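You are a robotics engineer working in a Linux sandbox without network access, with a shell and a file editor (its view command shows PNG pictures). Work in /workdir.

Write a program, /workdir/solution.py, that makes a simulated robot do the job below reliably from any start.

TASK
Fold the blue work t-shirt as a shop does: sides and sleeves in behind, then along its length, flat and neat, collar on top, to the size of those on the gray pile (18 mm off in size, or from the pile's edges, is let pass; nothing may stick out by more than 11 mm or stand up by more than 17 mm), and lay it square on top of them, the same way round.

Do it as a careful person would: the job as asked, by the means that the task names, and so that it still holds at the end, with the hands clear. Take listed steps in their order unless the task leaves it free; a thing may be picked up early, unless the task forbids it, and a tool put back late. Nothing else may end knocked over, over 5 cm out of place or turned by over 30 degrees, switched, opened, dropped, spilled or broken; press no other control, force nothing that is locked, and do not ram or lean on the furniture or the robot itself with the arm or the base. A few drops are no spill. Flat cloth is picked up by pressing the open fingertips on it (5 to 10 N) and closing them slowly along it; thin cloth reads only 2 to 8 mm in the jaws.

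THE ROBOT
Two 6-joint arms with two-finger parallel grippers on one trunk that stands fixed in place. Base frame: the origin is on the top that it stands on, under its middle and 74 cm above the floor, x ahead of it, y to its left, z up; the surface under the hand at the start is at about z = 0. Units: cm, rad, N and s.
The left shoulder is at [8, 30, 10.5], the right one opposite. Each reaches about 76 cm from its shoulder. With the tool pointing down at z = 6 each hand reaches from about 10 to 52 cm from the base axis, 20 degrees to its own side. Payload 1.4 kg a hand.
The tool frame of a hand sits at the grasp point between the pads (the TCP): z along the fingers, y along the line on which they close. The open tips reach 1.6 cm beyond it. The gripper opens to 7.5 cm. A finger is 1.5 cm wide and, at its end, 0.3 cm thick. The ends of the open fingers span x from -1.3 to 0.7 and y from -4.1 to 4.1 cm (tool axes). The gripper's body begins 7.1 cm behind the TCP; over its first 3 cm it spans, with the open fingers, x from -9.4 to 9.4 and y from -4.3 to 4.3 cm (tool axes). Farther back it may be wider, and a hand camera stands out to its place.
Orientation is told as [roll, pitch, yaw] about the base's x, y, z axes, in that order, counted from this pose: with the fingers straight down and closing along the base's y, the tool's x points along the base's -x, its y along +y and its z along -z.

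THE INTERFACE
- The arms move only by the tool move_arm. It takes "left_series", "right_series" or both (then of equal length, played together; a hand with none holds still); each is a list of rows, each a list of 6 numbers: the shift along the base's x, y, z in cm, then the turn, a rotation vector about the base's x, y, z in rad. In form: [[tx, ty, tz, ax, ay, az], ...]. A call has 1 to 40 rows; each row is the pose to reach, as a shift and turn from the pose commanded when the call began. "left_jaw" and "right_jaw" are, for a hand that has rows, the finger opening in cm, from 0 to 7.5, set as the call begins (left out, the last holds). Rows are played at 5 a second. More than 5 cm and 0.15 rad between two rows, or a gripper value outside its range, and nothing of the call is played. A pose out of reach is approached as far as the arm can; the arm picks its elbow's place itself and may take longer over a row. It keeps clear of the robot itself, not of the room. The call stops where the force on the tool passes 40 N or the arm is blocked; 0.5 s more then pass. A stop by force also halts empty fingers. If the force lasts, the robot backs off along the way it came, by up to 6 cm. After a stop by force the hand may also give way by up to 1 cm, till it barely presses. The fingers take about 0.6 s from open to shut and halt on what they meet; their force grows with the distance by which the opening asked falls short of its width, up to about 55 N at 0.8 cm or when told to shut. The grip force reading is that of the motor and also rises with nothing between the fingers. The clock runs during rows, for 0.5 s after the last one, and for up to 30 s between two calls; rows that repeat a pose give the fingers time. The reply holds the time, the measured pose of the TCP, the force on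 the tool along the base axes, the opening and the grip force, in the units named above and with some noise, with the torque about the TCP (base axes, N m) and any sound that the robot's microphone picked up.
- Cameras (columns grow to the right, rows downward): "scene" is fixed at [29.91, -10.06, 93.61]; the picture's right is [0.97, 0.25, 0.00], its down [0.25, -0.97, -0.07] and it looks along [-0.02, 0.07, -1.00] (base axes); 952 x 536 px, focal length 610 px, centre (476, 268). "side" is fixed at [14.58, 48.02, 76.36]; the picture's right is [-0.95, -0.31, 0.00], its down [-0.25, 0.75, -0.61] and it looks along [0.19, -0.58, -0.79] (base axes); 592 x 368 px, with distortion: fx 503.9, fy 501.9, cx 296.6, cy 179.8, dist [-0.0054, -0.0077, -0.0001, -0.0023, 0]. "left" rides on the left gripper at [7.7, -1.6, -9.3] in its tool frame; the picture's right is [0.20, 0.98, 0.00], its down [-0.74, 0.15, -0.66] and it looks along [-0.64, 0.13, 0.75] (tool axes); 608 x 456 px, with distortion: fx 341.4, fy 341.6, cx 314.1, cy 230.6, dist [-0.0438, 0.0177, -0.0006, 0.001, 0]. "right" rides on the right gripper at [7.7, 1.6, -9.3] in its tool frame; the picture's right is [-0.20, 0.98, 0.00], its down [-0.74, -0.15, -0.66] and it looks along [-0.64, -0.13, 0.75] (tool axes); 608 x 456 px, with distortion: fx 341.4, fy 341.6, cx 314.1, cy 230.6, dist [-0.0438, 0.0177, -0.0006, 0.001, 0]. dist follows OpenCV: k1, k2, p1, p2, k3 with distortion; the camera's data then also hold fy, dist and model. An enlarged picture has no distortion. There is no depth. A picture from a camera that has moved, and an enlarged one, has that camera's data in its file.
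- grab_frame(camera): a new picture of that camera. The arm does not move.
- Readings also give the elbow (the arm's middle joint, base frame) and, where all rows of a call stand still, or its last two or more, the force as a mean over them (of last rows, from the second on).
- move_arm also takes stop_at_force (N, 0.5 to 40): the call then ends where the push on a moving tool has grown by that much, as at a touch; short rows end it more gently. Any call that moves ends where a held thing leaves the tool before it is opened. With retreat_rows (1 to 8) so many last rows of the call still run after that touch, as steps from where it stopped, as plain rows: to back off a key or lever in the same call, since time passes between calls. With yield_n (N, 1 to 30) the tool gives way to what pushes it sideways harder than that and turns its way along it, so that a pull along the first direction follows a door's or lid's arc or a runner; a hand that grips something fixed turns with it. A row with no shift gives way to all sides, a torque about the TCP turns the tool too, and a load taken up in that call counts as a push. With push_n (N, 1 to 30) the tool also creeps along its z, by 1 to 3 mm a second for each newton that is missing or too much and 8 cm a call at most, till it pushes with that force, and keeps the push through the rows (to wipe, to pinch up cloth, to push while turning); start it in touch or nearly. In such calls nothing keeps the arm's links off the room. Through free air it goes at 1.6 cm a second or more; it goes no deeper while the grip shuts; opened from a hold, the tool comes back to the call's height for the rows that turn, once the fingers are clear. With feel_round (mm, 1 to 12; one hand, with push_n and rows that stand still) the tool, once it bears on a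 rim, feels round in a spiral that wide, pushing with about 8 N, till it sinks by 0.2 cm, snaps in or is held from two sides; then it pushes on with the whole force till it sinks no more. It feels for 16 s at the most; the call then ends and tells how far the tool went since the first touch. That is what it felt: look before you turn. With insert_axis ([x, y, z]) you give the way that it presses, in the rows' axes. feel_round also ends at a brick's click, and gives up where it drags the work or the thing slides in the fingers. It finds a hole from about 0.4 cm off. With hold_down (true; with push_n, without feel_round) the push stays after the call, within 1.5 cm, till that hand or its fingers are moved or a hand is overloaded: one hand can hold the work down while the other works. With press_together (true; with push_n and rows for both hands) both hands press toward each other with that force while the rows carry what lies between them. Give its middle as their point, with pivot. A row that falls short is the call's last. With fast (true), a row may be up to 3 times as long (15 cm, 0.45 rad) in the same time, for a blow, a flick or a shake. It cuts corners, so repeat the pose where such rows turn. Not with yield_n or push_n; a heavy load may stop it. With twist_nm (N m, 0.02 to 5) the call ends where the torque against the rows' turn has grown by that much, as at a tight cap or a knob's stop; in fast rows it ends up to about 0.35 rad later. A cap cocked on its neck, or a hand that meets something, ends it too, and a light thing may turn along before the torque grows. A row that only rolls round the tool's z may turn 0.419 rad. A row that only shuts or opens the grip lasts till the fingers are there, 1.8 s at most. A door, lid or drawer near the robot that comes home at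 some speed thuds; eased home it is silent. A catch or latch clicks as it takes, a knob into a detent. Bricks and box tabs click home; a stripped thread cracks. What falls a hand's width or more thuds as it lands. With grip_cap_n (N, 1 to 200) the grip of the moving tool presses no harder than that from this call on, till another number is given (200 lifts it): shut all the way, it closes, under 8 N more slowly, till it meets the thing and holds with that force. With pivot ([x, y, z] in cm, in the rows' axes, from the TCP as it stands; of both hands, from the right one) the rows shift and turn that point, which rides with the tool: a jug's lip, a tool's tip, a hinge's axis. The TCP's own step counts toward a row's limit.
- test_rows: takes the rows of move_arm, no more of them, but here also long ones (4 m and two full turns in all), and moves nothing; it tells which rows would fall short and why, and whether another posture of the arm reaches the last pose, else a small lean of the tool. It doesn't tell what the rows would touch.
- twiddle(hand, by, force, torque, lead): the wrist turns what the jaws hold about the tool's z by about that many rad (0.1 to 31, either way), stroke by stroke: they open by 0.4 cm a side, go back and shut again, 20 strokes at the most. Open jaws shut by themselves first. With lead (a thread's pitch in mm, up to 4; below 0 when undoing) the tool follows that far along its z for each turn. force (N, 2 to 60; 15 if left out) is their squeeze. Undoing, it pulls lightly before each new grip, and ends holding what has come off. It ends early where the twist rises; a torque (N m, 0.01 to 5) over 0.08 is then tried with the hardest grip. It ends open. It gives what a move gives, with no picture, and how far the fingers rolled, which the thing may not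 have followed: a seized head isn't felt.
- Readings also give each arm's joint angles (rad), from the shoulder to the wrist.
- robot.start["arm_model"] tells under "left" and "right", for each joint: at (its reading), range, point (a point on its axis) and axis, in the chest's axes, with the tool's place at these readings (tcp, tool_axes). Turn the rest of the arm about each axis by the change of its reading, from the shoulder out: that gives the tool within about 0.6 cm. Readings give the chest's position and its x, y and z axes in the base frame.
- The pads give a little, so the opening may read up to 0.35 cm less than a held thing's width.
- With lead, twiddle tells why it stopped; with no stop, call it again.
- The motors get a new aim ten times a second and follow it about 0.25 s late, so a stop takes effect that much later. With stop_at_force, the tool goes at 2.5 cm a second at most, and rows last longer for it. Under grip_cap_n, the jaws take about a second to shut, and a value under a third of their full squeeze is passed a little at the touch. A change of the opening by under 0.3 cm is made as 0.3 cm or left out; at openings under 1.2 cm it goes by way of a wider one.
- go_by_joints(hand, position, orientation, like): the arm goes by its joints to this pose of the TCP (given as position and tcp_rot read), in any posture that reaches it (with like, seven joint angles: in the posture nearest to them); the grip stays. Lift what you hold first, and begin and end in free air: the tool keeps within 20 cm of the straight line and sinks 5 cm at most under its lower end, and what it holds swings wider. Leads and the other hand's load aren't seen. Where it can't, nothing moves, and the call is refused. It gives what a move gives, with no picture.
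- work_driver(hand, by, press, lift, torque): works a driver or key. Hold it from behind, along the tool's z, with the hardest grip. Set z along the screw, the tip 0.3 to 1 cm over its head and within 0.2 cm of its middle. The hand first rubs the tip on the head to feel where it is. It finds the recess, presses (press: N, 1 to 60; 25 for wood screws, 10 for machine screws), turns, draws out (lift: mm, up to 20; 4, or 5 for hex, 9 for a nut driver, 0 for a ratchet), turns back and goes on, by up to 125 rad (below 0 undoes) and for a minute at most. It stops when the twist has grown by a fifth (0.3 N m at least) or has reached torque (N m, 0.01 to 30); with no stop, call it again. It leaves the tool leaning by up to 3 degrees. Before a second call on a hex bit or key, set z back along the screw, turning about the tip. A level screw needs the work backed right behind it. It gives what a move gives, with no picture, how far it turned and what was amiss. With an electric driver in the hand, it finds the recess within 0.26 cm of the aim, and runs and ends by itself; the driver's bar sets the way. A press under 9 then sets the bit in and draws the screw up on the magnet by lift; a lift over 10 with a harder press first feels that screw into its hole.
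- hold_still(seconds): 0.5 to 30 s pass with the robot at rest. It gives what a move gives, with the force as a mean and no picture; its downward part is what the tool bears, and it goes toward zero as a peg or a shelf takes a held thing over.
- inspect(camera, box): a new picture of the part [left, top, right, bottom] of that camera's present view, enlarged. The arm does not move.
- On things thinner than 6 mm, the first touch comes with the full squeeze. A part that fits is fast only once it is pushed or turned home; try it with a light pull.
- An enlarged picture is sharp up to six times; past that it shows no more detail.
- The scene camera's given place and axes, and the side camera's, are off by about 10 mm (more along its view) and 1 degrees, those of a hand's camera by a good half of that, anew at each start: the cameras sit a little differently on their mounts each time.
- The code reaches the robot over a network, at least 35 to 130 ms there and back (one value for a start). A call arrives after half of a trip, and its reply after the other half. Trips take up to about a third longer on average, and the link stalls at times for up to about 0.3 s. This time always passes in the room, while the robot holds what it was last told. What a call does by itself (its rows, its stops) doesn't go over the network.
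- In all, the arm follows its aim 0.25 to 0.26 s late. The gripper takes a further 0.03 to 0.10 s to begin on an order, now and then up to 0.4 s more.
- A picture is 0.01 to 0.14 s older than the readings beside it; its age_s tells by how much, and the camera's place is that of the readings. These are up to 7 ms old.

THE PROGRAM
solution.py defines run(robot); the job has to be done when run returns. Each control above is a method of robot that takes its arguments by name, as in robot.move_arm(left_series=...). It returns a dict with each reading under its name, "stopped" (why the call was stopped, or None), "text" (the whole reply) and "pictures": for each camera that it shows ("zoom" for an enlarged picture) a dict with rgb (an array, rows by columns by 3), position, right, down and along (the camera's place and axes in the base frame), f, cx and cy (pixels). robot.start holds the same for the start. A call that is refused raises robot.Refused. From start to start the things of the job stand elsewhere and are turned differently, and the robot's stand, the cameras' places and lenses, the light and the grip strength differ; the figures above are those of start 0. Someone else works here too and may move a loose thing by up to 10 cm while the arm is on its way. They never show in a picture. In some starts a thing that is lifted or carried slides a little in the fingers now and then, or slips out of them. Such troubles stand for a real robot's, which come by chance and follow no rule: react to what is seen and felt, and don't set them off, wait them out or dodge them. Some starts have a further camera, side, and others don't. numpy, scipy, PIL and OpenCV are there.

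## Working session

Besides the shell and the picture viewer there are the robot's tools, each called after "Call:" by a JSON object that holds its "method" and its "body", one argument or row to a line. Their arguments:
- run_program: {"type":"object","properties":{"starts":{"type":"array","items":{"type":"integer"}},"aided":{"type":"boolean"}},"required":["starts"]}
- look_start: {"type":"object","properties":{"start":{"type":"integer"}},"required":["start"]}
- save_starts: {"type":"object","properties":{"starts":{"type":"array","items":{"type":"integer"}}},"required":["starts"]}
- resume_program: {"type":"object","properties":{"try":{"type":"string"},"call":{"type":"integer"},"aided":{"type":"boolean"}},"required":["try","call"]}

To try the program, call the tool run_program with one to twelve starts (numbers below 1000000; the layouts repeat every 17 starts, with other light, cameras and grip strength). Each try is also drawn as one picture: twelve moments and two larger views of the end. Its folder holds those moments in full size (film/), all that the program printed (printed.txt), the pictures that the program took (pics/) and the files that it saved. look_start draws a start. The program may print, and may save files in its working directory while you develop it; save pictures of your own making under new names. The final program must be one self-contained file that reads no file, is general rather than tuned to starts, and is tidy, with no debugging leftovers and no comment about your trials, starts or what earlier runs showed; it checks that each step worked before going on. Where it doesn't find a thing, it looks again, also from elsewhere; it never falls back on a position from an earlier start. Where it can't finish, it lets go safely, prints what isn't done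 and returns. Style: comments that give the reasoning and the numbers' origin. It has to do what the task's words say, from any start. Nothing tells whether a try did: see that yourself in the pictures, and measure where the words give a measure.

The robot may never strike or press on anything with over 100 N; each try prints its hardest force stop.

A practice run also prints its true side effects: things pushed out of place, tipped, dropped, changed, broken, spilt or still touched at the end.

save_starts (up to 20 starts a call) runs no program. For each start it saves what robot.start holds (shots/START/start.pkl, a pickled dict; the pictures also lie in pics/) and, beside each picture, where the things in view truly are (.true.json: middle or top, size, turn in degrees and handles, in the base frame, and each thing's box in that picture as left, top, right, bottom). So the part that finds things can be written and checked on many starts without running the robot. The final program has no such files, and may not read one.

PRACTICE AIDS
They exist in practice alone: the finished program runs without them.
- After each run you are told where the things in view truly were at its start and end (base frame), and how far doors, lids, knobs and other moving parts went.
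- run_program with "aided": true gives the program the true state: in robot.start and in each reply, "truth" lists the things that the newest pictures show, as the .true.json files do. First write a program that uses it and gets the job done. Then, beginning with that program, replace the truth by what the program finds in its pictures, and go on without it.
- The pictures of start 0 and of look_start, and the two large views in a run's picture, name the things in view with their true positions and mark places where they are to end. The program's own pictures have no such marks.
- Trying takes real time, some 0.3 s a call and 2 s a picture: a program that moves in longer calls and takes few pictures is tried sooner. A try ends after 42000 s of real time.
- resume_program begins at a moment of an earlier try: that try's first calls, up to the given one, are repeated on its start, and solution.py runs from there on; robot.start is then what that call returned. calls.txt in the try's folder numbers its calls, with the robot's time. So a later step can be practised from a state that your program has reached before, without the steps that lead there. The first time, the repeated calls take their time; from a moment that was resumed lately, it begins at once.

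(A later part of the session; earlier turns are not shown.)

```bash
cd /workdir; cat dev/debug.py dev/mk2.py dev/fake2.py dev/off.py dev/pk.py dev/crop.py dev/mont.py; cat /tmp/show.sh; ls runs | tail -50
```

```text
# ================================================================ practice hooks
import json, time, sys, traceback
np.set_printoptions(suppress=True, precision=2, linewidth=220)
V = dict(DEFAULT)
STAGE = ['s', 0]; T0 = time.time(); CALLS = [0]; LASTPILE = {}
def log(*a):
    with open('log.txt', 'a') as f: print(*a, file=f)
def snap(arms, *cams):
    for c in cams:
        try: arms.robot.grab_frame(camera=c)
        except arms.robot.Refused: pass
class Spy:
    def __init__(s, r): s.r = r; s.start = s.last = r.start; s.Refused = r.Refused; s.arms = None; s.moved = True
    def move_arm(s, **a):
        o = s.last = s.r.move_arm(**a); CALLS[0] += 1; s.moved = True; return o
    def grab_frame(s, camera):
        if camera == 'side' and 'side' not in s.start['pictures'] and not RESUME: raise s.Refused('none')
        o = s.r.grab_frame(camera=camera); CALLS[0] += 1; p = o['pictures'][camera]
        STAGE[1] += s.moved; s.moved = False; tag = '%s%02d' % tuple(STAGE)
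        cv2.imwrite(f'{tag}_{camera}.jpg', p['rgb'][..., ::-1], [1, 95])
        json.dump({**{k: np.asarray(v).tolist() for k, v in p.items() if k != 'rgb'}, 'truth': o.get('truth'), 'mounts': s.arms.mounts.tolist(), 'slack': s.arms.slack.tolist(),
                   'read': {k: np.asarray(v).tolist() for k, v in s.last.items() if k.startswith(('left', 'right'))}}, open(f'{tag}_{camera}.json', 'w'))
        for t in o.get('truth') or []:
            if 'blue' in t['name'] and camera == 'scene': log('  TRUTH', tag, CALLS[0], json.dumps({k: v for k, v in t.items() if k not in ('box', 'name')}))
            if 'gray' in t['name'] and LASTPILE.get(t['centre'][2] > 2) != (t['centre'], t['yaw']):
                LASTPILE[t['centre'][2] > 2] = (t['centre'], t['yaw']); log('  PILE', tag, t['centre'], t['yaw'] - 90)
        return {k: v for k, v in o.items() if k != 'truth'}
_play = Arms.play
def play(self, rows, fast=False, **kw):
    self.robot.arms = self; m = margins(np.asarray(rows), self.slack); want = np.array(rows[-1]); ok = _play(self, rows, fast, **kw); o = self.last
    who = '<'.join(f.name for f in traceback.extract_stack()[-2:-5:-1])
    log(f"[{CALLS[0]}] {STAGE[0]} {who} n={len(rows)-1} t={o['t']:.1f} real={time.time()-T0:.0f}", '' if m.min() > 0 else f"!! margin {m.min():.2f} at {np.unravel_index(m.argmin(), m.shape)[0]}:{m.min(0).argmin()}")
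    for h, x in enumerate(self.where()):
        if np.ptp(np.asarray(rows)[:, h], axis=0).max() > .05 or HANDS[h] + '_jaw' in kw:
            log('    ', HANDS[h], x[:3], np.degrees(x[3:]).round(), 'err', (x - want[h])[:3], 'F', o[HANDS[h] + '_ft_force'], 'w', o[HANDS[h] + '_gripper_width'])
    extra = [l for l in o['text'].split('\n') if not l.startswith(('left_', 'right_', 't:', 'chest', 'stops so far', 'left joints', 'right joints'))]; extra = [l.replace(' hand out of reach, approached as far as the arm can', '') for l in extra]
    if extra and extra != ['']: log('     !! TEXT', extra)
    return ok
Arms.play = play
def staged(name, letter):
    f = globals()[name]
    def g(*a, **k):
        l = letter(*a) if callable(letter) else letter
        if l != STAGE[0]: STAGE[:] = [l, 0]
        return f(*a, **k)
    globals()[name] = g
staged('fold_side', lambda arms, side, *a: 'a' if side == FAR else 'b'); staged('fold_length', 'c'); staged('measure_pile', 'p'); staged('tow', 'd'); staged('judge', 'e')
_run = run
RESUME = {}
def run(robot):
    spy = Spy(robot)
    if robot.start['t'] > 0.01:
        RESUME.update(RES[min(RES, key=lambda k: abs(k - float(robot.start['pictures']['scene']['position'][0])))]); V.update(RESUME['V']); log(V)
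        arms = spy.arms = Arms(spy); arms.learn(np.array(RESUME['mounts']), np.array(RESUME['slack']))
        aim = min((arms.reachable(p) for p in PARKED), key=lambda p: abs(p - arms.aim).max()); arms.aim = aim
        arms.sent = [command(h, aim[h], arms.slack[h]) for h in BOTH]; pile = np.array(RESUME['pile'])
        try: exec(RESUME['code'])
        except GiveUp as e: print('GiveUp', e)
        STAGE[:] = ['z', 0]; snap(arms, 'scene', 'side'); return
    V.update(VAR.get(round(float(robot.start['pictures']['scene']['position'][0]), 2), {})); log(V)
    try: _run(spy)
    except Exception: log('!! CRASH', traceback.format_exc()); raise
    STAGE[:] = ['z', 0]; snap(spy.arms, 'scene', 'side')
import sys,json,glob,pickle,re,numpy as np
def mk(default,var={},res={}):
    V={};R={}
    for s,d in var.items():
        k=round(float(pickle.load(open(f'/workdir/shots/{s}/start.pkl','rb'))['pictures']['scene']['position'][0]),2); assert k not in V; V[k]=d
    for run,(code,d) in res.items():
        j=json.load(open(sorted(glob.glob(f'/workdir/runs/{run}/[gpd]0*_scene.json'))[0])); m=re.search(r'PILE \w+ \[([-\d.]+), ([-\d.]+), 3.\d\] ([-\d.]+)',open(f'/workdir/runs/{run}/log.txt').read())
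        R[j['position'][0]]=dict(mounts=j['mounts'],slack=j['slack'],pile=[float(m[1]),float(m[2]),float(m[3])*np.pi/180],code=code,V=d)
    open('/workdir/solution.py','w').write(''.join(open(f).read() for f in sorted(glob.glob('/workdir/src/*.py')))+f'\nDEFAULT={default!r}\nVAR={V!r}\nRES={R!r}\n'+open('/workdir/dev/debug.py').read())
    print(list(var),list(res))
# dry run of solution.py: perfect arms, a made-up cloth, drawn pictures
import sys,pickle,json,os,copy,time,glob,numpy as np,cv2,importlib.util
from scipy.spatial.transform import Rotation as Rot
class Fake:
    class Refused(Exception): pass
    def __init__(s,n,m):
        s.m=m; s.start=pickle.load(open(f'/workdir/shots/{n}/start.pkl','rb')); s.o={k:copy.deepcopy(v) for k,v in s.start.items() if k!='pictures'}; s.o['text']=''; s.o['stopped']=None; s.start['pictures'].pop('side',None)
        T=sum([json.load(open(f))['things'] for f in sorted(glob.glob(f'/workdir/shots/{n}/pics/000_*.true.json'))],[])
        c=np.array([t for t in T if 'blue' in t['name']][0]['own_corners'])[:,:2]; f=m.heading(c[0]-c[1])+np.pi/2; s.pose=np.r_[(c[0]+c[1])/2-48.15*m.unit(f),f]
        t=[t for t in T if 'gray' in t['name'] and t['centre'][2]>2][0]; s.pile=np.r_[t['centre'][:2],np.radians(t['yaw']-90)]; s.poly=m.SHIRT.copy(); s.stage=0
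    def tip(s,h): R=Rot.from_euler('xyz',s.o[h+'_tcp_rot']).as_matrix()@s.m.DOWN; return np.array(s.o[h+'_position'])+1.7*R[:,2],R
    def move_arm(s,**a):
        o,m=s.o,s.m; was=o['left_gripper_width']; l0=s.tip('left')[0]; r0=s.tip('right')[0]
        for h in ('left','right'):
            r=np.vstack([np.zeros(6),a[h+'_series']]); n=len(r)-1; assert 0<n<=40; k=3 if a.get('fast') else 1
            assert np.linalg.norm(np.diff(r[:,:3],axis=0),axis=1).max()<5*k
            Q=Rot.from_rotvec(r[:,3:]); assert (Q[1:]*Q[:-1].inv()).magnitude().max()<.15*k
            o[h+'_position']=list(np.array(o[h+'_position'])+r[-1,:3]); o[h+'_tcp_rot']=list((Q[-1]*Rot.from_euler('xyz',o[h+'_tcp_rot'])).as_euler('xyz'))
            if h+'_jaw' in a: o[h+'_gripper_width']=max(a[h+'_jaw'],.7 if s.tip(h)[0][2]<4.5 else 0)
        l,r=s.tip('left')[0][:2],s.tip('right')[0][:2]; now=o['left_gripper_width']
        st=m.STAGE[0]; low=s.tip('left')[0][2]<1
        if now>7 and low and l0[2]<1 and n>3:
            f=s.pose[2]+(m.wrap(m.heading(l-r)-m.heading(l0[:2]-r0[:2])) if st=='c' else a['left_series'][-1][5]); s.pose=np.r_[l-m.to_own(s.pose,l0[:2])@m.axes(f),f]
        if was!=.7 and now==.7: s.own=m.to_own(s.pose,[l,r]); s.gb=s.own[0]-[2,.9]
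        if was==.7 and now>1 and s.stage<3:
            f=m.wrap(m.heading(l-r)-m.heading(s.own[0]-s.own[1])); s.pose=np.r_[l-(s.own[0]-[2.5*(st in 'gh')*np.sign(s.own[0,0]-10),0])@m.axes(f),f]
            if st=='a': s.poly[:,1]=np.maximum(s.poly[:,1],-10.3)
            if st=='b': s.poly[:,1]=np.minimum(s.poly[:,1],10.3); s.stage=1
            if st=='g': s.poly[:,0]=np.minimum(s.poly[:,0],s.own[0,0])
            if st=='h': s.poly[:,0]=np.minimum(s.poly[:,0],22.5); s.stage=3
        elif s.stage==3 and was==.7:
            R=np.vstack([np.zeros(6),a['left_series']])[:,:2]; f=s.pose[2]; dg=m.heading(s.gb-[10.4,0])
            for d in np.diff(R,axis=0):
                for _ in range(4): f+=d@m.unit(f+dg+np.pi/2)/17/4
            s.pose=np.r_[l-s.gb@m.axes(f),f]
        o['t']+=n*.2+.6; return dict(o)
    def grab_frame(s,camera):
        m=s.m; s.o['t']+=.13; p=dict(s.start['pictures'][camera]); H,W=p['rgb'].shape[:2]; p.pop('dist',None); p['fy']=p['f']
        if camera!='scene':
            t,R=s.tip(camera); y=1 if camera=='right' else -1; p['position']=t+R@[7.7,1.6*y,-11]
            p['right'],p['down'],p['along']=(R@Rot.from_matrix(np.array([[-.2*y,.98,0],[-.74,-.15*y,-.66],[-.64,-.13*y,.75]]).T).as_matrix()).T
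        im=np.full((H,W,3),200,np.uint8); A=np.array([p['right'],p['down'],p['along']])
        def fill(P,z,c):
            P=np.vstack([np.linspace(a,b,12) for a,b in zip(P,np.roll(P,-1,0))]); Y=(np.c_[P,np.full(len(P),z)]-p['position'])@A.T; q=Y[:,:2]/np.maximum(Y[:,2:],1)*p['f']+[p['cx'],p['cy']]; cv2.fillPoly(im,[np.round(q*4).astype(np.int32)],c,8,2)
        ring=3.8*m.unit(np.arange(0,6.3,.5)); low=np.r_[m.to_base(s.pile,m.LOWER_SHIRT[:2]),s.pile[2]+m.LOWER_SHIRT[2]]
        for q,z in ((low,.5),(low,1.5),(s.pile,2.7),(s.pile,3.6)): fill(m.to_base(q,m.FOLDED),z,(90,90,90))
        fill(m.to_base(s.pile,m.PILE_GEAR+ring),4.1,(230,200,40)); z=5.3 if np.linalg.norm(m.to_base(s.pose,[10,0])-s.pile[:2])<9 else .3+.3*s.stage
        fill(m.to_base(s.pose,s.poly),z,(40,70,130)); fill(m.to_base(s.pose,ring+[16.3,0]),z,(230,200,40))
        if camera!='scene': x=317 if camera=='left' else 311; cv2.fillPoly(im,[np.array([[x-4,190],[x+4,190],[x+92,456],[x-92,456]])],(15,15,15))
        p['rgb']=im; return dict(s.o,pictures={camera:p})
for n in sys.argv[1:]:
    os.makedirs(f'/tmp/f{n}',exist_ok=True); os.chdir(f'/tmp/f{n}'); os.system('rm -f *'); open('log.txt','w')
    sp=importlib.util.spec_from_file_location('sol','/workdir/solution.py'); m=importlib.util.module_from_spec(sp); sp.loader.exec_module(m)
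    t=time.process_time(); f=Fake(n,m); m.run(f); print(n,'t',round(f.o['t']),'cpu',round(time.process_time()-t,1),*['\n    '+l.strip()[:150] for l in open('log.txt') if '!!' in l or l.startswith('MOVED')]+[l.strip() for l in open('log.txt') if l.startswith('JUDGE')][:1])
# offline harness for the perception in src/
import sys,json,glob,os,time,re,pickle
exec(''.join(open(f).read() for f in sorted(glob.glob('/workdir/src/[123]_*.py'))))
np.set_printoptions(suppress=True,precision=2,linewidth=200)
def truth0(n): return sum([json.load(open(f))['things'] for f in sorted(glob.glob(f'/workdir/shots/{n}/pics/000_*.true.json'))],[])
def tblue(T): return [t for t in T if 'blue' in t['name']][0]
def tshirt(T):
    c=np.array(tblue(T)['own_corners'])[:,:2]; f=heading(c[0]-c[1])+np.pi/2; return np.r_[(c[0]+c[1])/2-48.15*unit(f),f]
def tpile(T):
    t=[t for t in T if 'gray' in t['name'] and t['centre'][2]>2]; return np.r_[t[0]['centre'][:2],rad(t[0]['yaw']-90)] if t else None
def mkview(p,o,cam):
    tips=[];tools=[];balls=[]
    for i,h in enumerate(HANDS):
        M=Rotation.from_euler('xyz',o[h+'_tcp_rot']); R=M.as_matrix()@DOWN; tip=np.array(o[h+'_position'])+TIP*R[:,2]; tips.append(tip); tools.append(R)
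        balls.append(arm_shape(i,np.r_[tip,M.as_euler('ZXY')*[1,1,-1]],np.zeros(5))[1])
    if cam=='scene': v=View(p,balls)
    else: i=HANDS.index(cam); v=View(p,balls,i,tips[i],tools[i],o[cam+'_gripper_width'])
    v.truth=p.get('truth') or []; v.rgb=p['rgb']; v.tips=tips; return v
def view(run,tag,cam,cal=None):
    f=f'/workdir/runs/{run}/{tag}_{cam}'
    if not os.path.exists(f+'.json'): return None
    p=json.load(open(f+'.json')); p['rgb']=cv2.imread(f+'.jpg')[...,::-1]; v=mkview(p,p['read'],cam)
    if cal is not None: v.correct(cal[1],cal[2])
    return v
def view0(n):
    o=pickle.load(open(f'/workdir/shots/{n}/start.pkl','rb')); return mkview(o['pictures']['scene'],o,'scene')
def diff(a,b): return None if a is None or b is None else np.r_[to_own(b,a[:2]),np.degrees(wrap(a[2]-b[2]))]
def pix(v,P,z):
    s=v.sights_to(np.asarray(P,float).reshape(-1,2),z); s=np.c_[np.clip(s[:,:2],-1.5,1.5),np.ones(len(s))]
    return cv2.projectPoints(s,np.zeros(3),np.zeros(3),v.lens,v.distortion)[0][:,0] if len(s) else np.zeros((0,2))
def canvas(v): return np.ascontiguousarray((255*(v.rgb[...,::-1]/255.)**.7).astype(np.uint8))
def dots(im,v,P,z,c,r=1):
    for q in pix(v,P,z): cv2.circle(im,(int(round(q[0])),int(round(q[1]))),r,c,-1)
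def poly(im,v,P,z,c):
    P=np.asarray(P,float); P=np.vstack([np.linspace(a,b,6) for a,b in zip(P,np.roll(P,-1,0))]); cv2.polylines(im,[np.round(pix(v,P,z)*4).astype(np.int32)],True,c,1,cv2.LINE_AA,2)
def sheet(ims,cols,w,out='/tmp/m.png'):
    ims=[cv2.resize(i,(w,int(i.shape[0]*w/i.shape[1])),interpolation=cv2.INTER_AREA) for i in ims]; h=max(i.shape[0] for i in ims); ims=[np.pad(i,((0,h-i.shape[0]),(0,0),(0,0))) for i in ims]
    while len(ims)%cols: ims.append(0*ims[0])
    cv2.imwrite(out,np.vstack([np.hstack(ims[i:i+cols]) for i in range(0,len(ims),cols)]))
def view2(d,tag,cam):
    f=f'{d}/{tag}_{cam}' if d.startswith('/') else f'/workdir/runs/{d}/{tag}_{cam}'
    if not os.path.exists(f+'.json'): return None
    p=json.load(open(f+'.json')); p['rgb']=cv2.imread(f+'.jpg')[...,::-1]; v=mkview(p,p['read'],'scene' if cam=='side' else cam); v.name=f.split('/')[-2][4:]+' '+tag
    return v if cam=='side' else v.correct(np.array(p['mounts']),np.array(p['slack']))
# pk.py RUN N... : package shape per stage, in the package's own frame
import re,sys,json,numpy as np
np.set_printoptions(suppress=True,precision=1,linewidth=200)
def unit(a): return np.array([np.cos(a),np.sin(a)])
def frame(a): return np.array([unit(a),unit(a+np.pi/2)])
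def shape(t):
    C=np.array(t['corners'])[:,:2]; n=np.array(t['neck'][:2]); c=C.mean(0); f=np.arctan2(*(c-n)[::-1]); L=(C-c)@frame(f).T; M=np.sign(L)
    f+=np.arctan2((M[:,0]*L[:,1]-M[:,1]*L[:,0]).sum(),(M*L).sum()); F=frame(f); L=(C-n)@F.T; o=np.argsort(L[:,0]); sh=L[o[:2]]; fo=L[o[2:]]
    return c,f,sh[np.argsort(-sh[:,1])],fo[np.argsort(-fo[:,1])],(np.array(t['own_corners'])[:,:2]-n)@F.T
if __name__=='__main__':
  for n in sys.argv[3:]:
    for l in open(f'/workdir/runs/{sys.argv[1]}_start{n}/log.txt'):
        m=re.match(r'  TRUTH (\w+) \d+ (.*)',l)
        if m and re.match(sys.argv[2],m[1]):
            t=json.loads(m[2]); c,f,sh,fo,O=shape(t)
            print(n,m[1],c,round(np.degrees(f)),'sh',*sh,'fold',*fo,'hem',O[1],O[0],'sl %.1f'%(O[3,1]-O[2,1]),'top',t['top_z'])
# crop.py out cols run:tag ...
exec(open('/workdir/dev/off.py').read())
def crop(run,tag,h=18,s=10):
    v=view2(run,tag,'scene')
    if v is None or not [t for t in v.truth if 'blue' in t['name']]: return np.zeros((2*h*s,2*h*s,3),np.uint8)
    t=tblue(v.truth); c=np.array(t['centre'][:2]); g=np.arange(-h,h,1/s); X,Y=np.meshgrid(-g,-g,indexing='ij'); P=np.stack([X+c[0],Y+c[1]],-1)
    q=pix(v,P.reshape(-1,2),t['centre'][2]).reshape(len(g),len(g),2).astype(np.float32); im=cv2.remap(canvas(v),q[...,0],q[...,1],cv2.INTER_CUBIC)
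    cv2.putText(im,f'{run} {tag} {t["top_z"]}',(3,14),0,.5,(0,0,255),1); return im
if __name__=='__main__':
    sheet([crop(f'{r}_start{n}',t) for a in sys.argv[3:] for r,ns,ts in [a.split(':')] for n in ns.split(',') for t in ts.split(',')],int(sys.argv[2]),min(360,1800//int(sys.argv[2])),sys.argv[1])
import sys,glob
from PIL import Image, ImageDraw
# usage: mont.py out cols width files...
out,cols,w=sys.argv[1],int(sys.argv[2]),int(sys.argv[3]); fs=sys.argv[4:]
ims=[Image.open(f).convert('RGB') for f in fs]
ims=[i.resize((w,int(i.height*w/i.width)),Image.LANCZOS) for i in ims]
rows=[ims[i:i+cols] for i in range(0,len(ims),cols)]
M=Image.new('RGB',(w*cols,sum(max(i.height for i in r) for r in rows)));y=0;k=0
for r in rows:
    for j,i in enumerate(r):
        ImageDraw.Draw(i).text((3,3),'/'.join(fs[k].split('/')[-2:])[4:-4],fill=(255,0,0));k+=1
        M.paste(i,(j*w,y))
    y+=max(i.height for i in r)
M.save(out)
cd /workdir; a=$(ls -d runs/*_start* | tail -2 | head -1 | cut -c6-); b=$(ls -d runs/*_start* | tail -1 | cut -c6-); date
for r in $a $b; do python3 dev/pk.py ${r%%_*} 'g0[3-6]' ${r##*start}; grep -A2 -E '^\[[0-9]+\] g (carry|go<set_jaws<pinch)|!!' runs/$r/log.txt | cut -c1-120 | grep -v -E '^--|travel'; grep -h 'TRUTH g03' runs/$r/log.txt; done
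cd runs; python3 ../dev/mont.py /tmp/m1.png 4 450 $a/g03_{left,right}.jpg $b/g03_{left,right}.jpg; python3 ../dev/crop.py /tmp/m2.png 5 ${a%%_*}:${a##*start}:z00 ${b%%_*}:${b##*start}:z00; python3 ../dev/mont.py /tmp/m3.png 2 480 $a/g04_right.jpg $b/g04_right.jpg; python3 -c "
import cv2,numpy as np
b=cv2.imread('/tmp/m2.png'); b[:,-960:]=cv2.imread('/tmp/m3.png')
cv2.imwrite('/tmp/m.png',np.vstack([cv2.imread('/tmp/m1.png'),b]))"
007_start7
007_start8
007_start9
008_start0
008_start1
008_start10
008_start11
008_start14
008_start15
008_start16
008_start2
008_start3
008_start6
008_start7
008_start8
009_start0
010_start0
010_start1
010_start2
010_start7
011_start0
011_start1
011_start10
011_start12
011_start14
011_start2
011_start3
011_start4
011_start5
011_start7
011_start8
011_start9
012_start0
012_start1
012_start10
012_start12
012_start14
012_start2
012_start3
012_start4
012_start5
012_start7
012_start8
012_start9
013_start0
014_start2
015_start0
016_start2
017_start0
018_start2
```

```bash
cd /workdir; for n in 0 1 2 3 4 5 7 8 9 10 12 14; do echo "== $n"; grep -E '^(piles|start|package|DRAG|JUDGE both|  PILE)' runs/012_start$n/log.txt | cut -c1-170; cat runs/012_start$n/printed.txt | head -3; done; ls runs/012_start0
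```

```text
== 0
  PILE s01 [43.9, 37.5, 3.1] -10.0
  PILE s01 [43.0, 37.9, 1.0] -12.0
piles [43.09 38.84 -0.19] [42.31 37.73 -0.16] [43.17 37.99 -0.16] [43.23 38.65 -0.15]
start [26.57 11.3   0.68]
package [27.62 10.69] 38.253027163080205 20.4200381352371 [22.33 25.01]
DRAG 22 expected 30.7 seen 33.8 middle [ -9.74 -20.25]
DRAG 12 expected 15.5 seen 14.7 middle [-6.75 -9.82]
DRAG 5 expected 0.0 seen 1.0 middle [-3.09 -3.93]
DRAG 0 expected 0.0 seen 2.0 middle [ 0.24 -0.24]
JUDGE both [-1.8  -3.85] 8.0 size [27.2  28.03]
Not done: laying it square on the pile (the shirt is on the pile, but measures 27.2 by 28.0 cm).
== 1
  PILE s01 [43.7, 41.5, 3.1] 19.0
  PILE s01 [42.8, 40.2, 1.0] 16.0
piles [42.48 42.43  0.32] [44.49 40.13  0.33] [44.18 41.13  0.25] [43.32 42.65  0.33]
start [26.27 12.23  0.31]
package [39.75  2.47] 24.173264997155602 24.172747040850545 [24.51 31.04]
Not done: laying it square on the pile (the fingers get no hold of the cloth).
== 2
  PILE s01 [48.3, 37.5, 3.1] 7.0
  PILE s01 [47.1, 36.5, 1.0] 4.0
piles [47.26 36.86  0.11] [48.17 38.26  0.11] [48.19 38.1   0.12] [47.92 36.95  0.12]
start [26.62 11.83  0.18]
package [27.4  11.24] 7.8172354687997405 21.318710216833768 [22.94 21.01]
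DRAG 22 expected 0.1 seen 2.7 middle [-15.02 -15.1 ]
DRAG 12 expected -0.7 seen 5.0 middle [-8.08 -9.59]
DRAG 5 expected 0.0 seen 2.9 middle [-3.36 -5.04]
DRAG 0 expected -0.0 seen 5.2 middle [ 1.11 -1.48]
JUDGE both [ 2.77 -1.1 ] 4.2 size [26.7  26.23]
Not done: laying it square on the pile (the shirt is on the pile, but measures 26.3 by 26.3 cm).
== 3
  PILE s01 [42.9, 24.5, 3.1] -14.0
  PILE s01 [42.0, 24.6, 1.0] -17.0
piles [42.95 25.07 -0.25] [42.01 22.3  -0.33] [42.96 23.76 -0.24] [43.17 24.98 -0.25]
start [26.54 -1.68  0.71]
package [27.73 -2.4 ] 38.60303281891376 18.647684578894733 [29.7  19.25]
Not done: laying it square on the pile (the fold along the length didn't hold).
== 4
  PILE s01 [45.8, 37.7, 3.1] -7.0
  PILE s01 [44.9, 38.1, 1.0] -10.0
piles [43.37 37.7  -0.11] [45.27 38.76 -0.09] [45.63 38.57 -0.07] [44.5  37.8  -0.09]
start [26.05 12.27  0.43]
package [26.74 10.78] 18.848971367502223 29.660676444767617 [25.14 22.71]
DRAG 22 expected 39.0 seen 40.5 middle [-12.13 -17.2 ]
DRAG 12 expected 27.0 seen 23.6 middle [-10.31  -7.98]
DRAG 5 expected -0.0 seen -3.7 middle [-3.77 -2.18]
DRAG 0 expected -0.0 seen 2.1 middle [-0.31 -0.86]
JUDGE both [ 1.2  -1.93] -0.8 size [31.08 25.26]
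Not done: laying it square on the pile (the shirt is on the pile, but measures 28.5 by 25.4 cm).
== 5
  PILE s01 [41.1, 38.7, 3.1] 12.0
  PILE s01 [40.0, 37.4, 1.0] 9.0
piles [40.95 38.78  0.2 ] [39.66 38.01  0.15] [40.09 38.86  0.13] [40.82 38.75  0.2 ]
start [26.18  9.16  0.64]
package [41.79 -1.78] 12.970908178183798 28.478492882070945 [22.88 23.67]
DRAG 22 expected 71.2 seen 57.1 middle [ -9.04 -19.42]
DRAG 12 expected 31.7 seen 23.5 middle [-10.17  -8.56]
DRAG 5 expected -0.0 seen -0.0 middle [-4.24 -3.33]
DRAG 0 expected 0.0 seen -0.3 middle [-0.09 -0.88]
JUDGE both [ 2.93 -0.82] 3.1 size [28.92 25.81]
Not done: laying it square on the pile (the shirt is on the pile, but measures 29.0 by 25.5 cm).
== 7
  PILE s01 [44.1, 41.0, 3.1] 19.0
  PILE s01 [43.2, 39.7, 1.0] 16.0
piles [43.51 40.84  0.32] [43.77 41.76  0.32] [44.18 41.77  0.36] [44.18 41.08  0.33]
start [28.48 11.61  0.36]
package [29.84 11.62] 20.439745150288182 27.789067507850568 [21.48 18.94]
DRAG 22 expected 19.1 seen 19.7 middle [-15.74 -15.07]
  PILE d04 [44.2, 41.4, 3.1] 18.0
  PILE d04 [43.2, 39.9, 1.0] 15.0
DRAG 12 expected 18.3 seen 17.8 middle [-10.77  -7.03]
  PILE d05 [45.3, 42.9, 3.1] 15.0
  PILE d05 [43.8, 40.8, 1.0] 14.0
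DRAG 5 expected 0.0 seen -2.7 middle [-4.86 -2.3 ]
DRAG 0 expected 0.0 seen -0.6 middle [-0.21 -0.18]
JUDGE both [ 1.05 -0.4 ] -6.6 size [29.7  21.12]
Not done: laying it square on the pile (the shirt is on the pile, but measures 28.0 by 20.8 cm).
== 8
  PILE s01 [44.6, 41.4, 3.1] 28.0
  PILE s01 [44.0, 40.6, 1.0] 26.0
piles [44.38 40.79  0.48] [43.56 42.36  0.47] [43.78 41.85  0.43] [44.44 40.82  0.48]
start [30.2  10.68  0.43]
package [31.56 10.5 ] 22.620155643435552 26.735044846160406 [22.17 18.86]
DRAG 22 expected 17.5 seen 14.9 middle [-16.67 -13.06]
DRAG 12 expected 6.6 seen 4.6 middle [-11.09  -7.8 ]
  PILE d05 [45.0, 42.1, 3.1] 28.0
  PILE d05 [44.1, 40.8, 1.0] 26.0
DRAG 5 expected 0.0 seen 1.4 middle [-4.02 -3.44]
DRAG 0 expected 0.0 seen 1.7 middle [ 0.27 -1.2 ]
JUDGE both [ 1.68 -1.16] -0.7 size [29.5  23.18]
Not done: laying it square on the pile (the shirt is on the pile, but measures 29.3 by 23.5 cm).
== 9
  PILE s01 [39.1, 40.1, 3.1] -6.0
  PILE s01 [38.1, 40.4, 1.0] -9.0
piles [39.58 40.28 -0.1 ] [37.27 39.89 -0.12] [37.83 40.71 -0.18] [38.97 40.47 -0.12]
start [26.45 14.14  0.99]
package [27.64 14.19] 53.927444313667756 25.761248011439637 [21.01 20.08]
  PILE z01 [38.8, 39.2, 3.1] -11.0
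  PILE z01 [37.5, 39.3, 1.0] -13.0
Not done: laying it square on the pile (the fingers get no hold of the cloth).
== 10
  PILE s01 [36.2, 38.5, 3.1] -22.0
  PILE s01 [35.1, 38.1, 1.0] -25.0
piles [37.01 38.18 -0.42] [34.33 40.31 -0.39] [35.78 39.23 -0.46] [36.76 38.42 -0.42]
start [24.09 14.91  1.15]
package [46.85  1.25] 18.478913341378657 25.266015952638234 [25.14 18.64]
DRAG 22 expected 124.7 seen 108.8 middle [ -0.87 -15.  ]
DRAG 12 expected 97.6 seen 85.1 middle [-9.7  -9.49]
  PILE d05 [37.4, 37.7, 3.1] -34.0
  PILE d05 [35.8, 37.9, 1.0] -30.0
DRAG 5 expected 0.0 seen -1.7 middle [-5.05 -1.73]
DRAG 0 expected 0.0 seen -0.6 middle [-0.22 -0.05]
JUDGE both [0.59 1.66] -0.6 size [28.15 27.18]
Not done: laying it square on the pile (the shirt is on the pile, but measures 24.9 by 24.9 cm).
== 12
  PILE s01 [41.9, 39.7, 3.1] 15.0
  PILE s01 [40.8, 38.4, 1.0] 12.0
piles [40.91 38.92  0.25] [41.82 40.88  0.24] [41.32 39.94  0.17] [41.11 38.96  0.25]
start [26.42  9.51  0.56]
package [27.43  9.38] 29.2686795889199 25.19305094555543 [22.29 20.07]
DRAG 22 expected 29.8 seen 23.7 middle [-15.19 -13.85]
DRAG 12 expected 7.3 seen 3.0 middle [-10.22  -7.76]
DRAG 5 expected 0.0 seen 2.0 middle [-4.29 -3.92]
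DRAG 0 expected -0.0 seen 0.3 middle [ 0.63 -1.35]
JUDGE both [ 2.6  -0.97] -2.4 size [27.99 22.95]
Not done: laying it square on the pile (the shirt is on the pile, but measures 26.4 by 23.0 cm).
== 14
  PILE s01 [46.9, 41.0, 3.1] -14.0
  PILE s01 [46.0, 41.2, 1.0] -16.0
Not done: folding the sides in, folding the shirt along its length, laying it square on the pile (the gray pile is not to be seen).
a01_scene.jpg
a01_scene.json
a02_scene.jpg
a02_scene.json
a03_scene.jpg
a03_scene.json
b01_scene.jpg
b01_scene.json
b02_scene.jpg
b02_scene.json
b03_scene.jpg
b03_scene.json
c01_scene.jpg
c01_scene.json
c02_scene.jpg
c02_scene.json
c03_scene.jpg
c03_scene.json
calls.txt
d01_scene.jpg
d01_scene.json
d02_scene.jpg
d02_scene.json
d03_left.jpg
d03_left.json
d03_scene.jpg
d03_scene.json
d03_side.jpg
d03_side.json
d04_left.jpg
d04_left.json
d04_scene.jpg
d04_scene.json
d04_side.jpg
d04_side.json
d05_left.jpg
d05_left.json
d05_scene.jpg
d05_scene.json
d05_side.jpg
d05_side.json
d06_left.jpg
d06_left.json
d06_scene.jpg
d06_scene.json
d06_side.jpg
d06_side.json
e01_left.jpg
e01_left.json
e02_scene.jpg
e02_scene.json
e02_side.jpg
e02_side.json
film
film.png
g01_scene.jpg
g01_scene.json
g02_scene.jpg
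g02_scene.json
g03_left.jpg
g03_left.json
g03_right.jpg
g03_right.json
g03_scene.jpg
g03_scene.json
g03_side.jpg
g03_side.json
g04_left.jpg
g04_left.json
g04_right.jpg
g04_right.json
g04_scene.jpg
g04_scene.json
g04_side.jpg
g04_side.json
h01_scene.jpg
h01_scene.json
h02_scene.jpg
h02_scene.json
h03_left.jpg
h03_left.json
h03_right.jpg
h03_right.json
h03_scene.jpg
h03_scene.json
h03_side.jpg
h03_side.json
h04_left.jpg
h04_left.json
h04_right.jpg
h04_right.json
h04_scene.jpg
h04_scene.json
h04_side.jpg
h04_side.json
h05_left.jpg
h05_left.json
h05_right.jpg
h05_right.json
h05_scene.jpg
h05_scene.json
h05_side.jpg
h05_side.json
log.txt
p01_left.jpg
p01_left.json
p02_left.jpg
p02_left.json
p03_scene.jpg
p03_scene.json
p04_scene.jpg
p04_scene.json
p05_scene.jpg
p05_scene.json
p06_scene.jpg
p06_scene.json
pics
printed.txt
s01_scene.jpg
s01_scene.json
s02_left.jpg
s02_left.json
s02_right.jpg
s02_right.json
s02_scene.jpg
s02_scene.json
s03_left.jpg
s03_left.json
s03_right.jpg
s03_right.json
s03_scene.jpg
s03_scene.json
solution.py
z01_scene.jpg
z01_scene.json
z01_side.jpg
z01_side.json
```

View /workdir/start0/pics/000_scene.png

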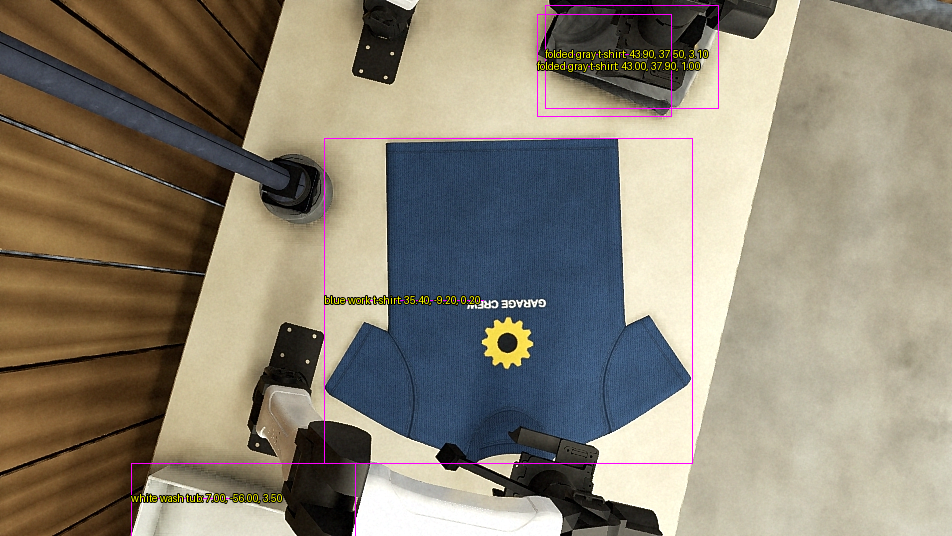

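```bash
cd /workdir; python3 dev/pk.py 012 '[de]0' 7 8 12 4 5; grep -E 'TRUTH (d01|e02)' runs/012_start8/log.txt; cd runs; python3 ../dev/mont.py /tmp/m.png 4 450 012_start8/d0{3,4,5,6}_left.jpg 012_start12/d0{3,4,5,6}_left.jpg 012_start8/e01_left.jpg 012_start12/e01_left.jpg 012_start8/p0{1,2}_left.jpg
```

```text
7 d01 [30.5 11.4] 20 sh [0.8 9.8] [  1.2 -10.1] fold [24.8  8.8] [23.9 -8.6] hem [7.6 4.7] [ 6.5 -2.4] sl 5.1 top 4.5
7 d02 [30.5 11.4] 20 sh [0.8 9.8] [  1.2 -10.1] fold [24.8  8.8] [23.9 -8.6] hem [7.6 4.7] [ 6.5 -2.4] sl 5.1 top 4.5
7 d03 [35.2 22.2] 39 sh [1.1 9.8] [  0.9 -10.2] fold [21.5  8. ] [22.7 -9.4] hem [7.8 4.5] [ 6.1 -2.8] sl 5.1 top 11.6
7 d04 [36.8 31.4] 33 sh [1.4 9.7] [  0.3 -10.1] fold [21.6  8.8] [22.5 -9. ] hem [7.3 4.8] [ 5.4 -3.2] sl 5.5 top 11.8
7 d05 [40.7 37.3] 15 sh [-0.8  9.4] [-2.2 -9.1] fold [19.6  9.6] [20.3 -8.5] hem [4.2 5. ] [ 2.4 -2.9] sl 5.9 top 10.8
7 d06 [43.8 40.6] 17 sh [0.1 9.6] [ -0.1 -10.2] fold [22.1  9.1] [22.2 -9.7] hem [6.4 4.5] [ 4.2 -3.4] sl 5.7 top 9.6
7 e02 [44.3 40.6] 15 sh [-0.2  9.7] [  0.3 -10.2] fold [23.6  9.2] [22.5 -9.2] hem [6.2 4.7] [ 4.3 -3.2] sl 5.7 top 8.2
8 d01 [31.8 11.4] 20 sh [ 1.1 10.4] [  1.3 -10.3] fold [23.3  8.5] [24.3 -9.6] hem [11.4  4.8] [ 5.9 -6.3] sl 8.9 top 5.0
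8 d02 [31.8 11.4] 20 sh [ 1.1 10.4] [  1.3 -10.3] fold [23.3  8.5] [24.3 -9.6] hem [11.4  4.8] [ 5.9 -6.3] sl 8.9 top 5.0
8 d03 [35.8 22.9] 42 sh [ 1.7 10.2] [  0.5 -10.5] fold [20.1  7.7] [23.2 -9.9] hem [11.6  3.8] [ 5.3 -7.1] sl 8.9 top 11.9
8 d04 [38.8 30.6] 33 sh [1.1 9. ] [ -0.6 -11. ] fold [20.4  7.1] [22.5 -9.6] hem [8.8 2.3] [ 3.7 -8.8] sl 8.9 top 11.9
8 d05 [42.7 37.3] 27 sh [-0.8  8.8] [ -1.7 -10.9] fold [19.6  7.5] [ 21.3 -10.5] hem [7.7 2. ] [ 1.9 -9. ] sl 9.6 top 11.0
8 d06 [45.2 41.4] 28 sh [1.2 9.2] [  0.5 -11.3] fold [22.1  7.9] [ 23.5 -10.7] hem [10.1  2.3] [ 4.  -9.6] sl 9.7 top 9.9
8 e02 [45.9 41.6] 25 sh [0.8 9.2] [  1.  -11.3] fold [24.5  8.2] [ 24.1 -10. ] hem [10.   2.6] [ 4.4 -9.5] sl 9.6 top 8.5
12 d01 [28.7 10.3] 30 sh [ 0.5 11.2] [  1.9 -10.2] fold [22.4 10.2] [21.1 -9.5] hem [8.2 3.4] [ 7.7 -2.9] sl 7.3 top 4.7
12 d02 [28.7 10.3] 30 sh [ 0.5 11.2] [  1.9 -10.2] fold [22.4 10.2] [21.1 -9.5] hem [8.2 3.4] [ 7.7 -2.9] sl 7.3 top 4.7
12 d03 [31.8 23.3] 41 sh [ 1.3 12.3] [  1.6 -10.3] fold [18.1  9.1] [20.7 -9.9] hem [7.7 3.1] [ 7.3 -3.2] sl 7.4 top 11.0
12 d04 [35.3 30. ] 18 sh [ 1.8 11.6] [  0.5 -10.5] fold [19.   8.9] [21.2 -8.7] hem [4.3 2.8] [ 5.4 -3.6] sl 7.9 top 10.9
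12 d05 [40.2 34.9] 15 sh [ 0.9 11.6] [ -0.  -10.3] fold [19.6  9.3] [21.3 -8.9] hem [-0.1  3.5] [-0.6 -4.5] sl 7.8 top 10.1
12 d06 [43.5 38.9] 12 sh [ 1.6 11.6] [  0.3 -11. ] fold [20.5  9.7] [22.4 -9.8] hem [0.5 3.5] [-0.5 -4.9] sl 8.0 top 9.1
12 e02 [44.2 38.8] 10 sh [ 1.3 11.8] [  0.7 -11. ] fold [22.4 10. ] [22.9 -9.2] hem [0.3 3.5] [-0.3 -4.9] sl 8.0 top 7.3
4 d01 [27.6 12.6] 12 sh [ 0.2 10.8] [-0.7 -6. ] fold [25.7 12. ] [27.8 -8.4] hem [8.6 3.8] [10.8 -6.4] sl -11.3 top 4.8
4 d02 [27.6 12.6] 12 sh [ 0.2 10.8] [-0.7 -6. ] fold [25.7 12. ] [27.8 -8.4] hem [8.6 3.8] [10.8 -6.4] sl -11.3 top 4.8
4 d03 [33.4 24.1] 33 sh [ 2.6 10.8] [  2.  -10.7] fold [22.7  7.6] [ 26.8 -11. ] hem [8.8 1.6] [ 9.8 -9.2] sl -10.6 top 11.0
4 d04 [36.6 32.5] 12 sh [ 2.1 10.4] [  0.7 -10.7] fold [22.   8.5] [ 25.9 -11.2] hem [7.4 1. ] [ 8.8 -8.7] sl -10.3 top 10.9
4 d05 [43.2 35.5] -6 sh [ 0.2 10.4] [ -0.8 -11. ] fold [22.   8.9] [ 24.8 -11.2] hem [6.3 0.5] [  7.1 -10. ] sl -11.1 top 9.9
4 d06 [46.5 37.5] -6 sh [ 2.  10.5] [  0.6 -10.8] fold [23.9  9.4] [ 27.1 -11.5] hem [8.2 0.5] [  9.1 -10. ] sl -11.2 top 8.8
4 e02 [47.  37.1] -7 sh [ 1.8 10.5] [  1.5 -11.5] fold [25.5  9.1] [ 27.  -11.2] hem [8.1 0.5] [  9.3 -10. ] sl -11.4 top 8.0
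5 d01 [42.3 -1.1] 11 sh [0.3 9.6] [ 1.3 -9.8] fold [26.2 10.4] [ 25.3 -10.7] hem [7.4 4.5] [ 7.1 -5.8] sl -9.4 top 5.5
5 d02 [42.3 -1.1] 11 sh [0.3 9.6] [ 1.3 -9.8] fold [26.2 10.4] [ 25.3 -10.7] hem [7.4 4.5] [ 7.1 -5.8] sl -9.4 top 5.5
5 d03 [34.9 20. ] 66 sh [-0.  6.] [ -0.1 -12.8] fold [19.7  6.4] [ 22.6 -15.9] hem [ 7.5 -0.6] [  4.6 -11.8] sl -8.4 top 11.3
5 d04 [32.8 30.5] 30 sh [-0.4  5.8] [ -0.9 -14.4] fold [19.3  6.7] [ 21.1 -16.5] hem [ 6.  -0.4] [  3.6 -13.3] sl -9.1 top 11.5
5 d05 [39.4 36.8] 6 sh [1.8 9.5] [  1.1 -14.5] fold [19.9  8.4] [ 22.  -14.9] hem [ 6.6 -0.1] [  4.3 -13.4] sl -9.8 top 10.7
5 d06 [41.6 39.2] 8 sh [-0.1  5.3] [ -0.6 -15. ] fold [21.3  7.3] [ 21.9 -17.2] hem [ 7.4 -0.6] [  4.1 -14.7] sl -10.0 top 9.5
5 e02 [42.7 38.4] 4 sh [-0.6  5.1] [  0.7 -15.1] fold [24.6  5.5] [ 23.4 -15.5] hem [ 7.3 -0.1] [  5.3 -14.4] sl -9.9 top 7.5
  TRUTH d01 100 {"centre": [33.3, 12.1, 1.3], "corners": [[46.1, 6.7, 2.0], [38.9, 23.4, 3.3], [17.4, 17.4, 0.6], [24.8, -1.9, 0.8]], "top_z": 5.0, "own_corners": [[27.7, 3.4, 0.2], [29.0, 15.8, 1.0], [27.7, 6.2, 0.7], [26.0, 15.1, 1.3]], "lies_open": 0.29, "neck": [20.0, 7.3, 0.2]}
  TRUTH e02 129 {"centre": [46.9, 41.6, 5.3], "corners": [[60.1, 38.4, 5.4], [52.7, 55.0, 6.6], [30.9, 45.8, 5.4], [39.8, 27.3, 4.9]], "top_z": 8.5, "own_corners": [[42.1, 30.4, 4.4], [42.0, 43.7, 5.1], [44.0, 34.6, 5.3], [39.0, 42.8, 5.5]], "lies_open": 0.3, "neck": [34.1, 37.1, 4.3]}
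```

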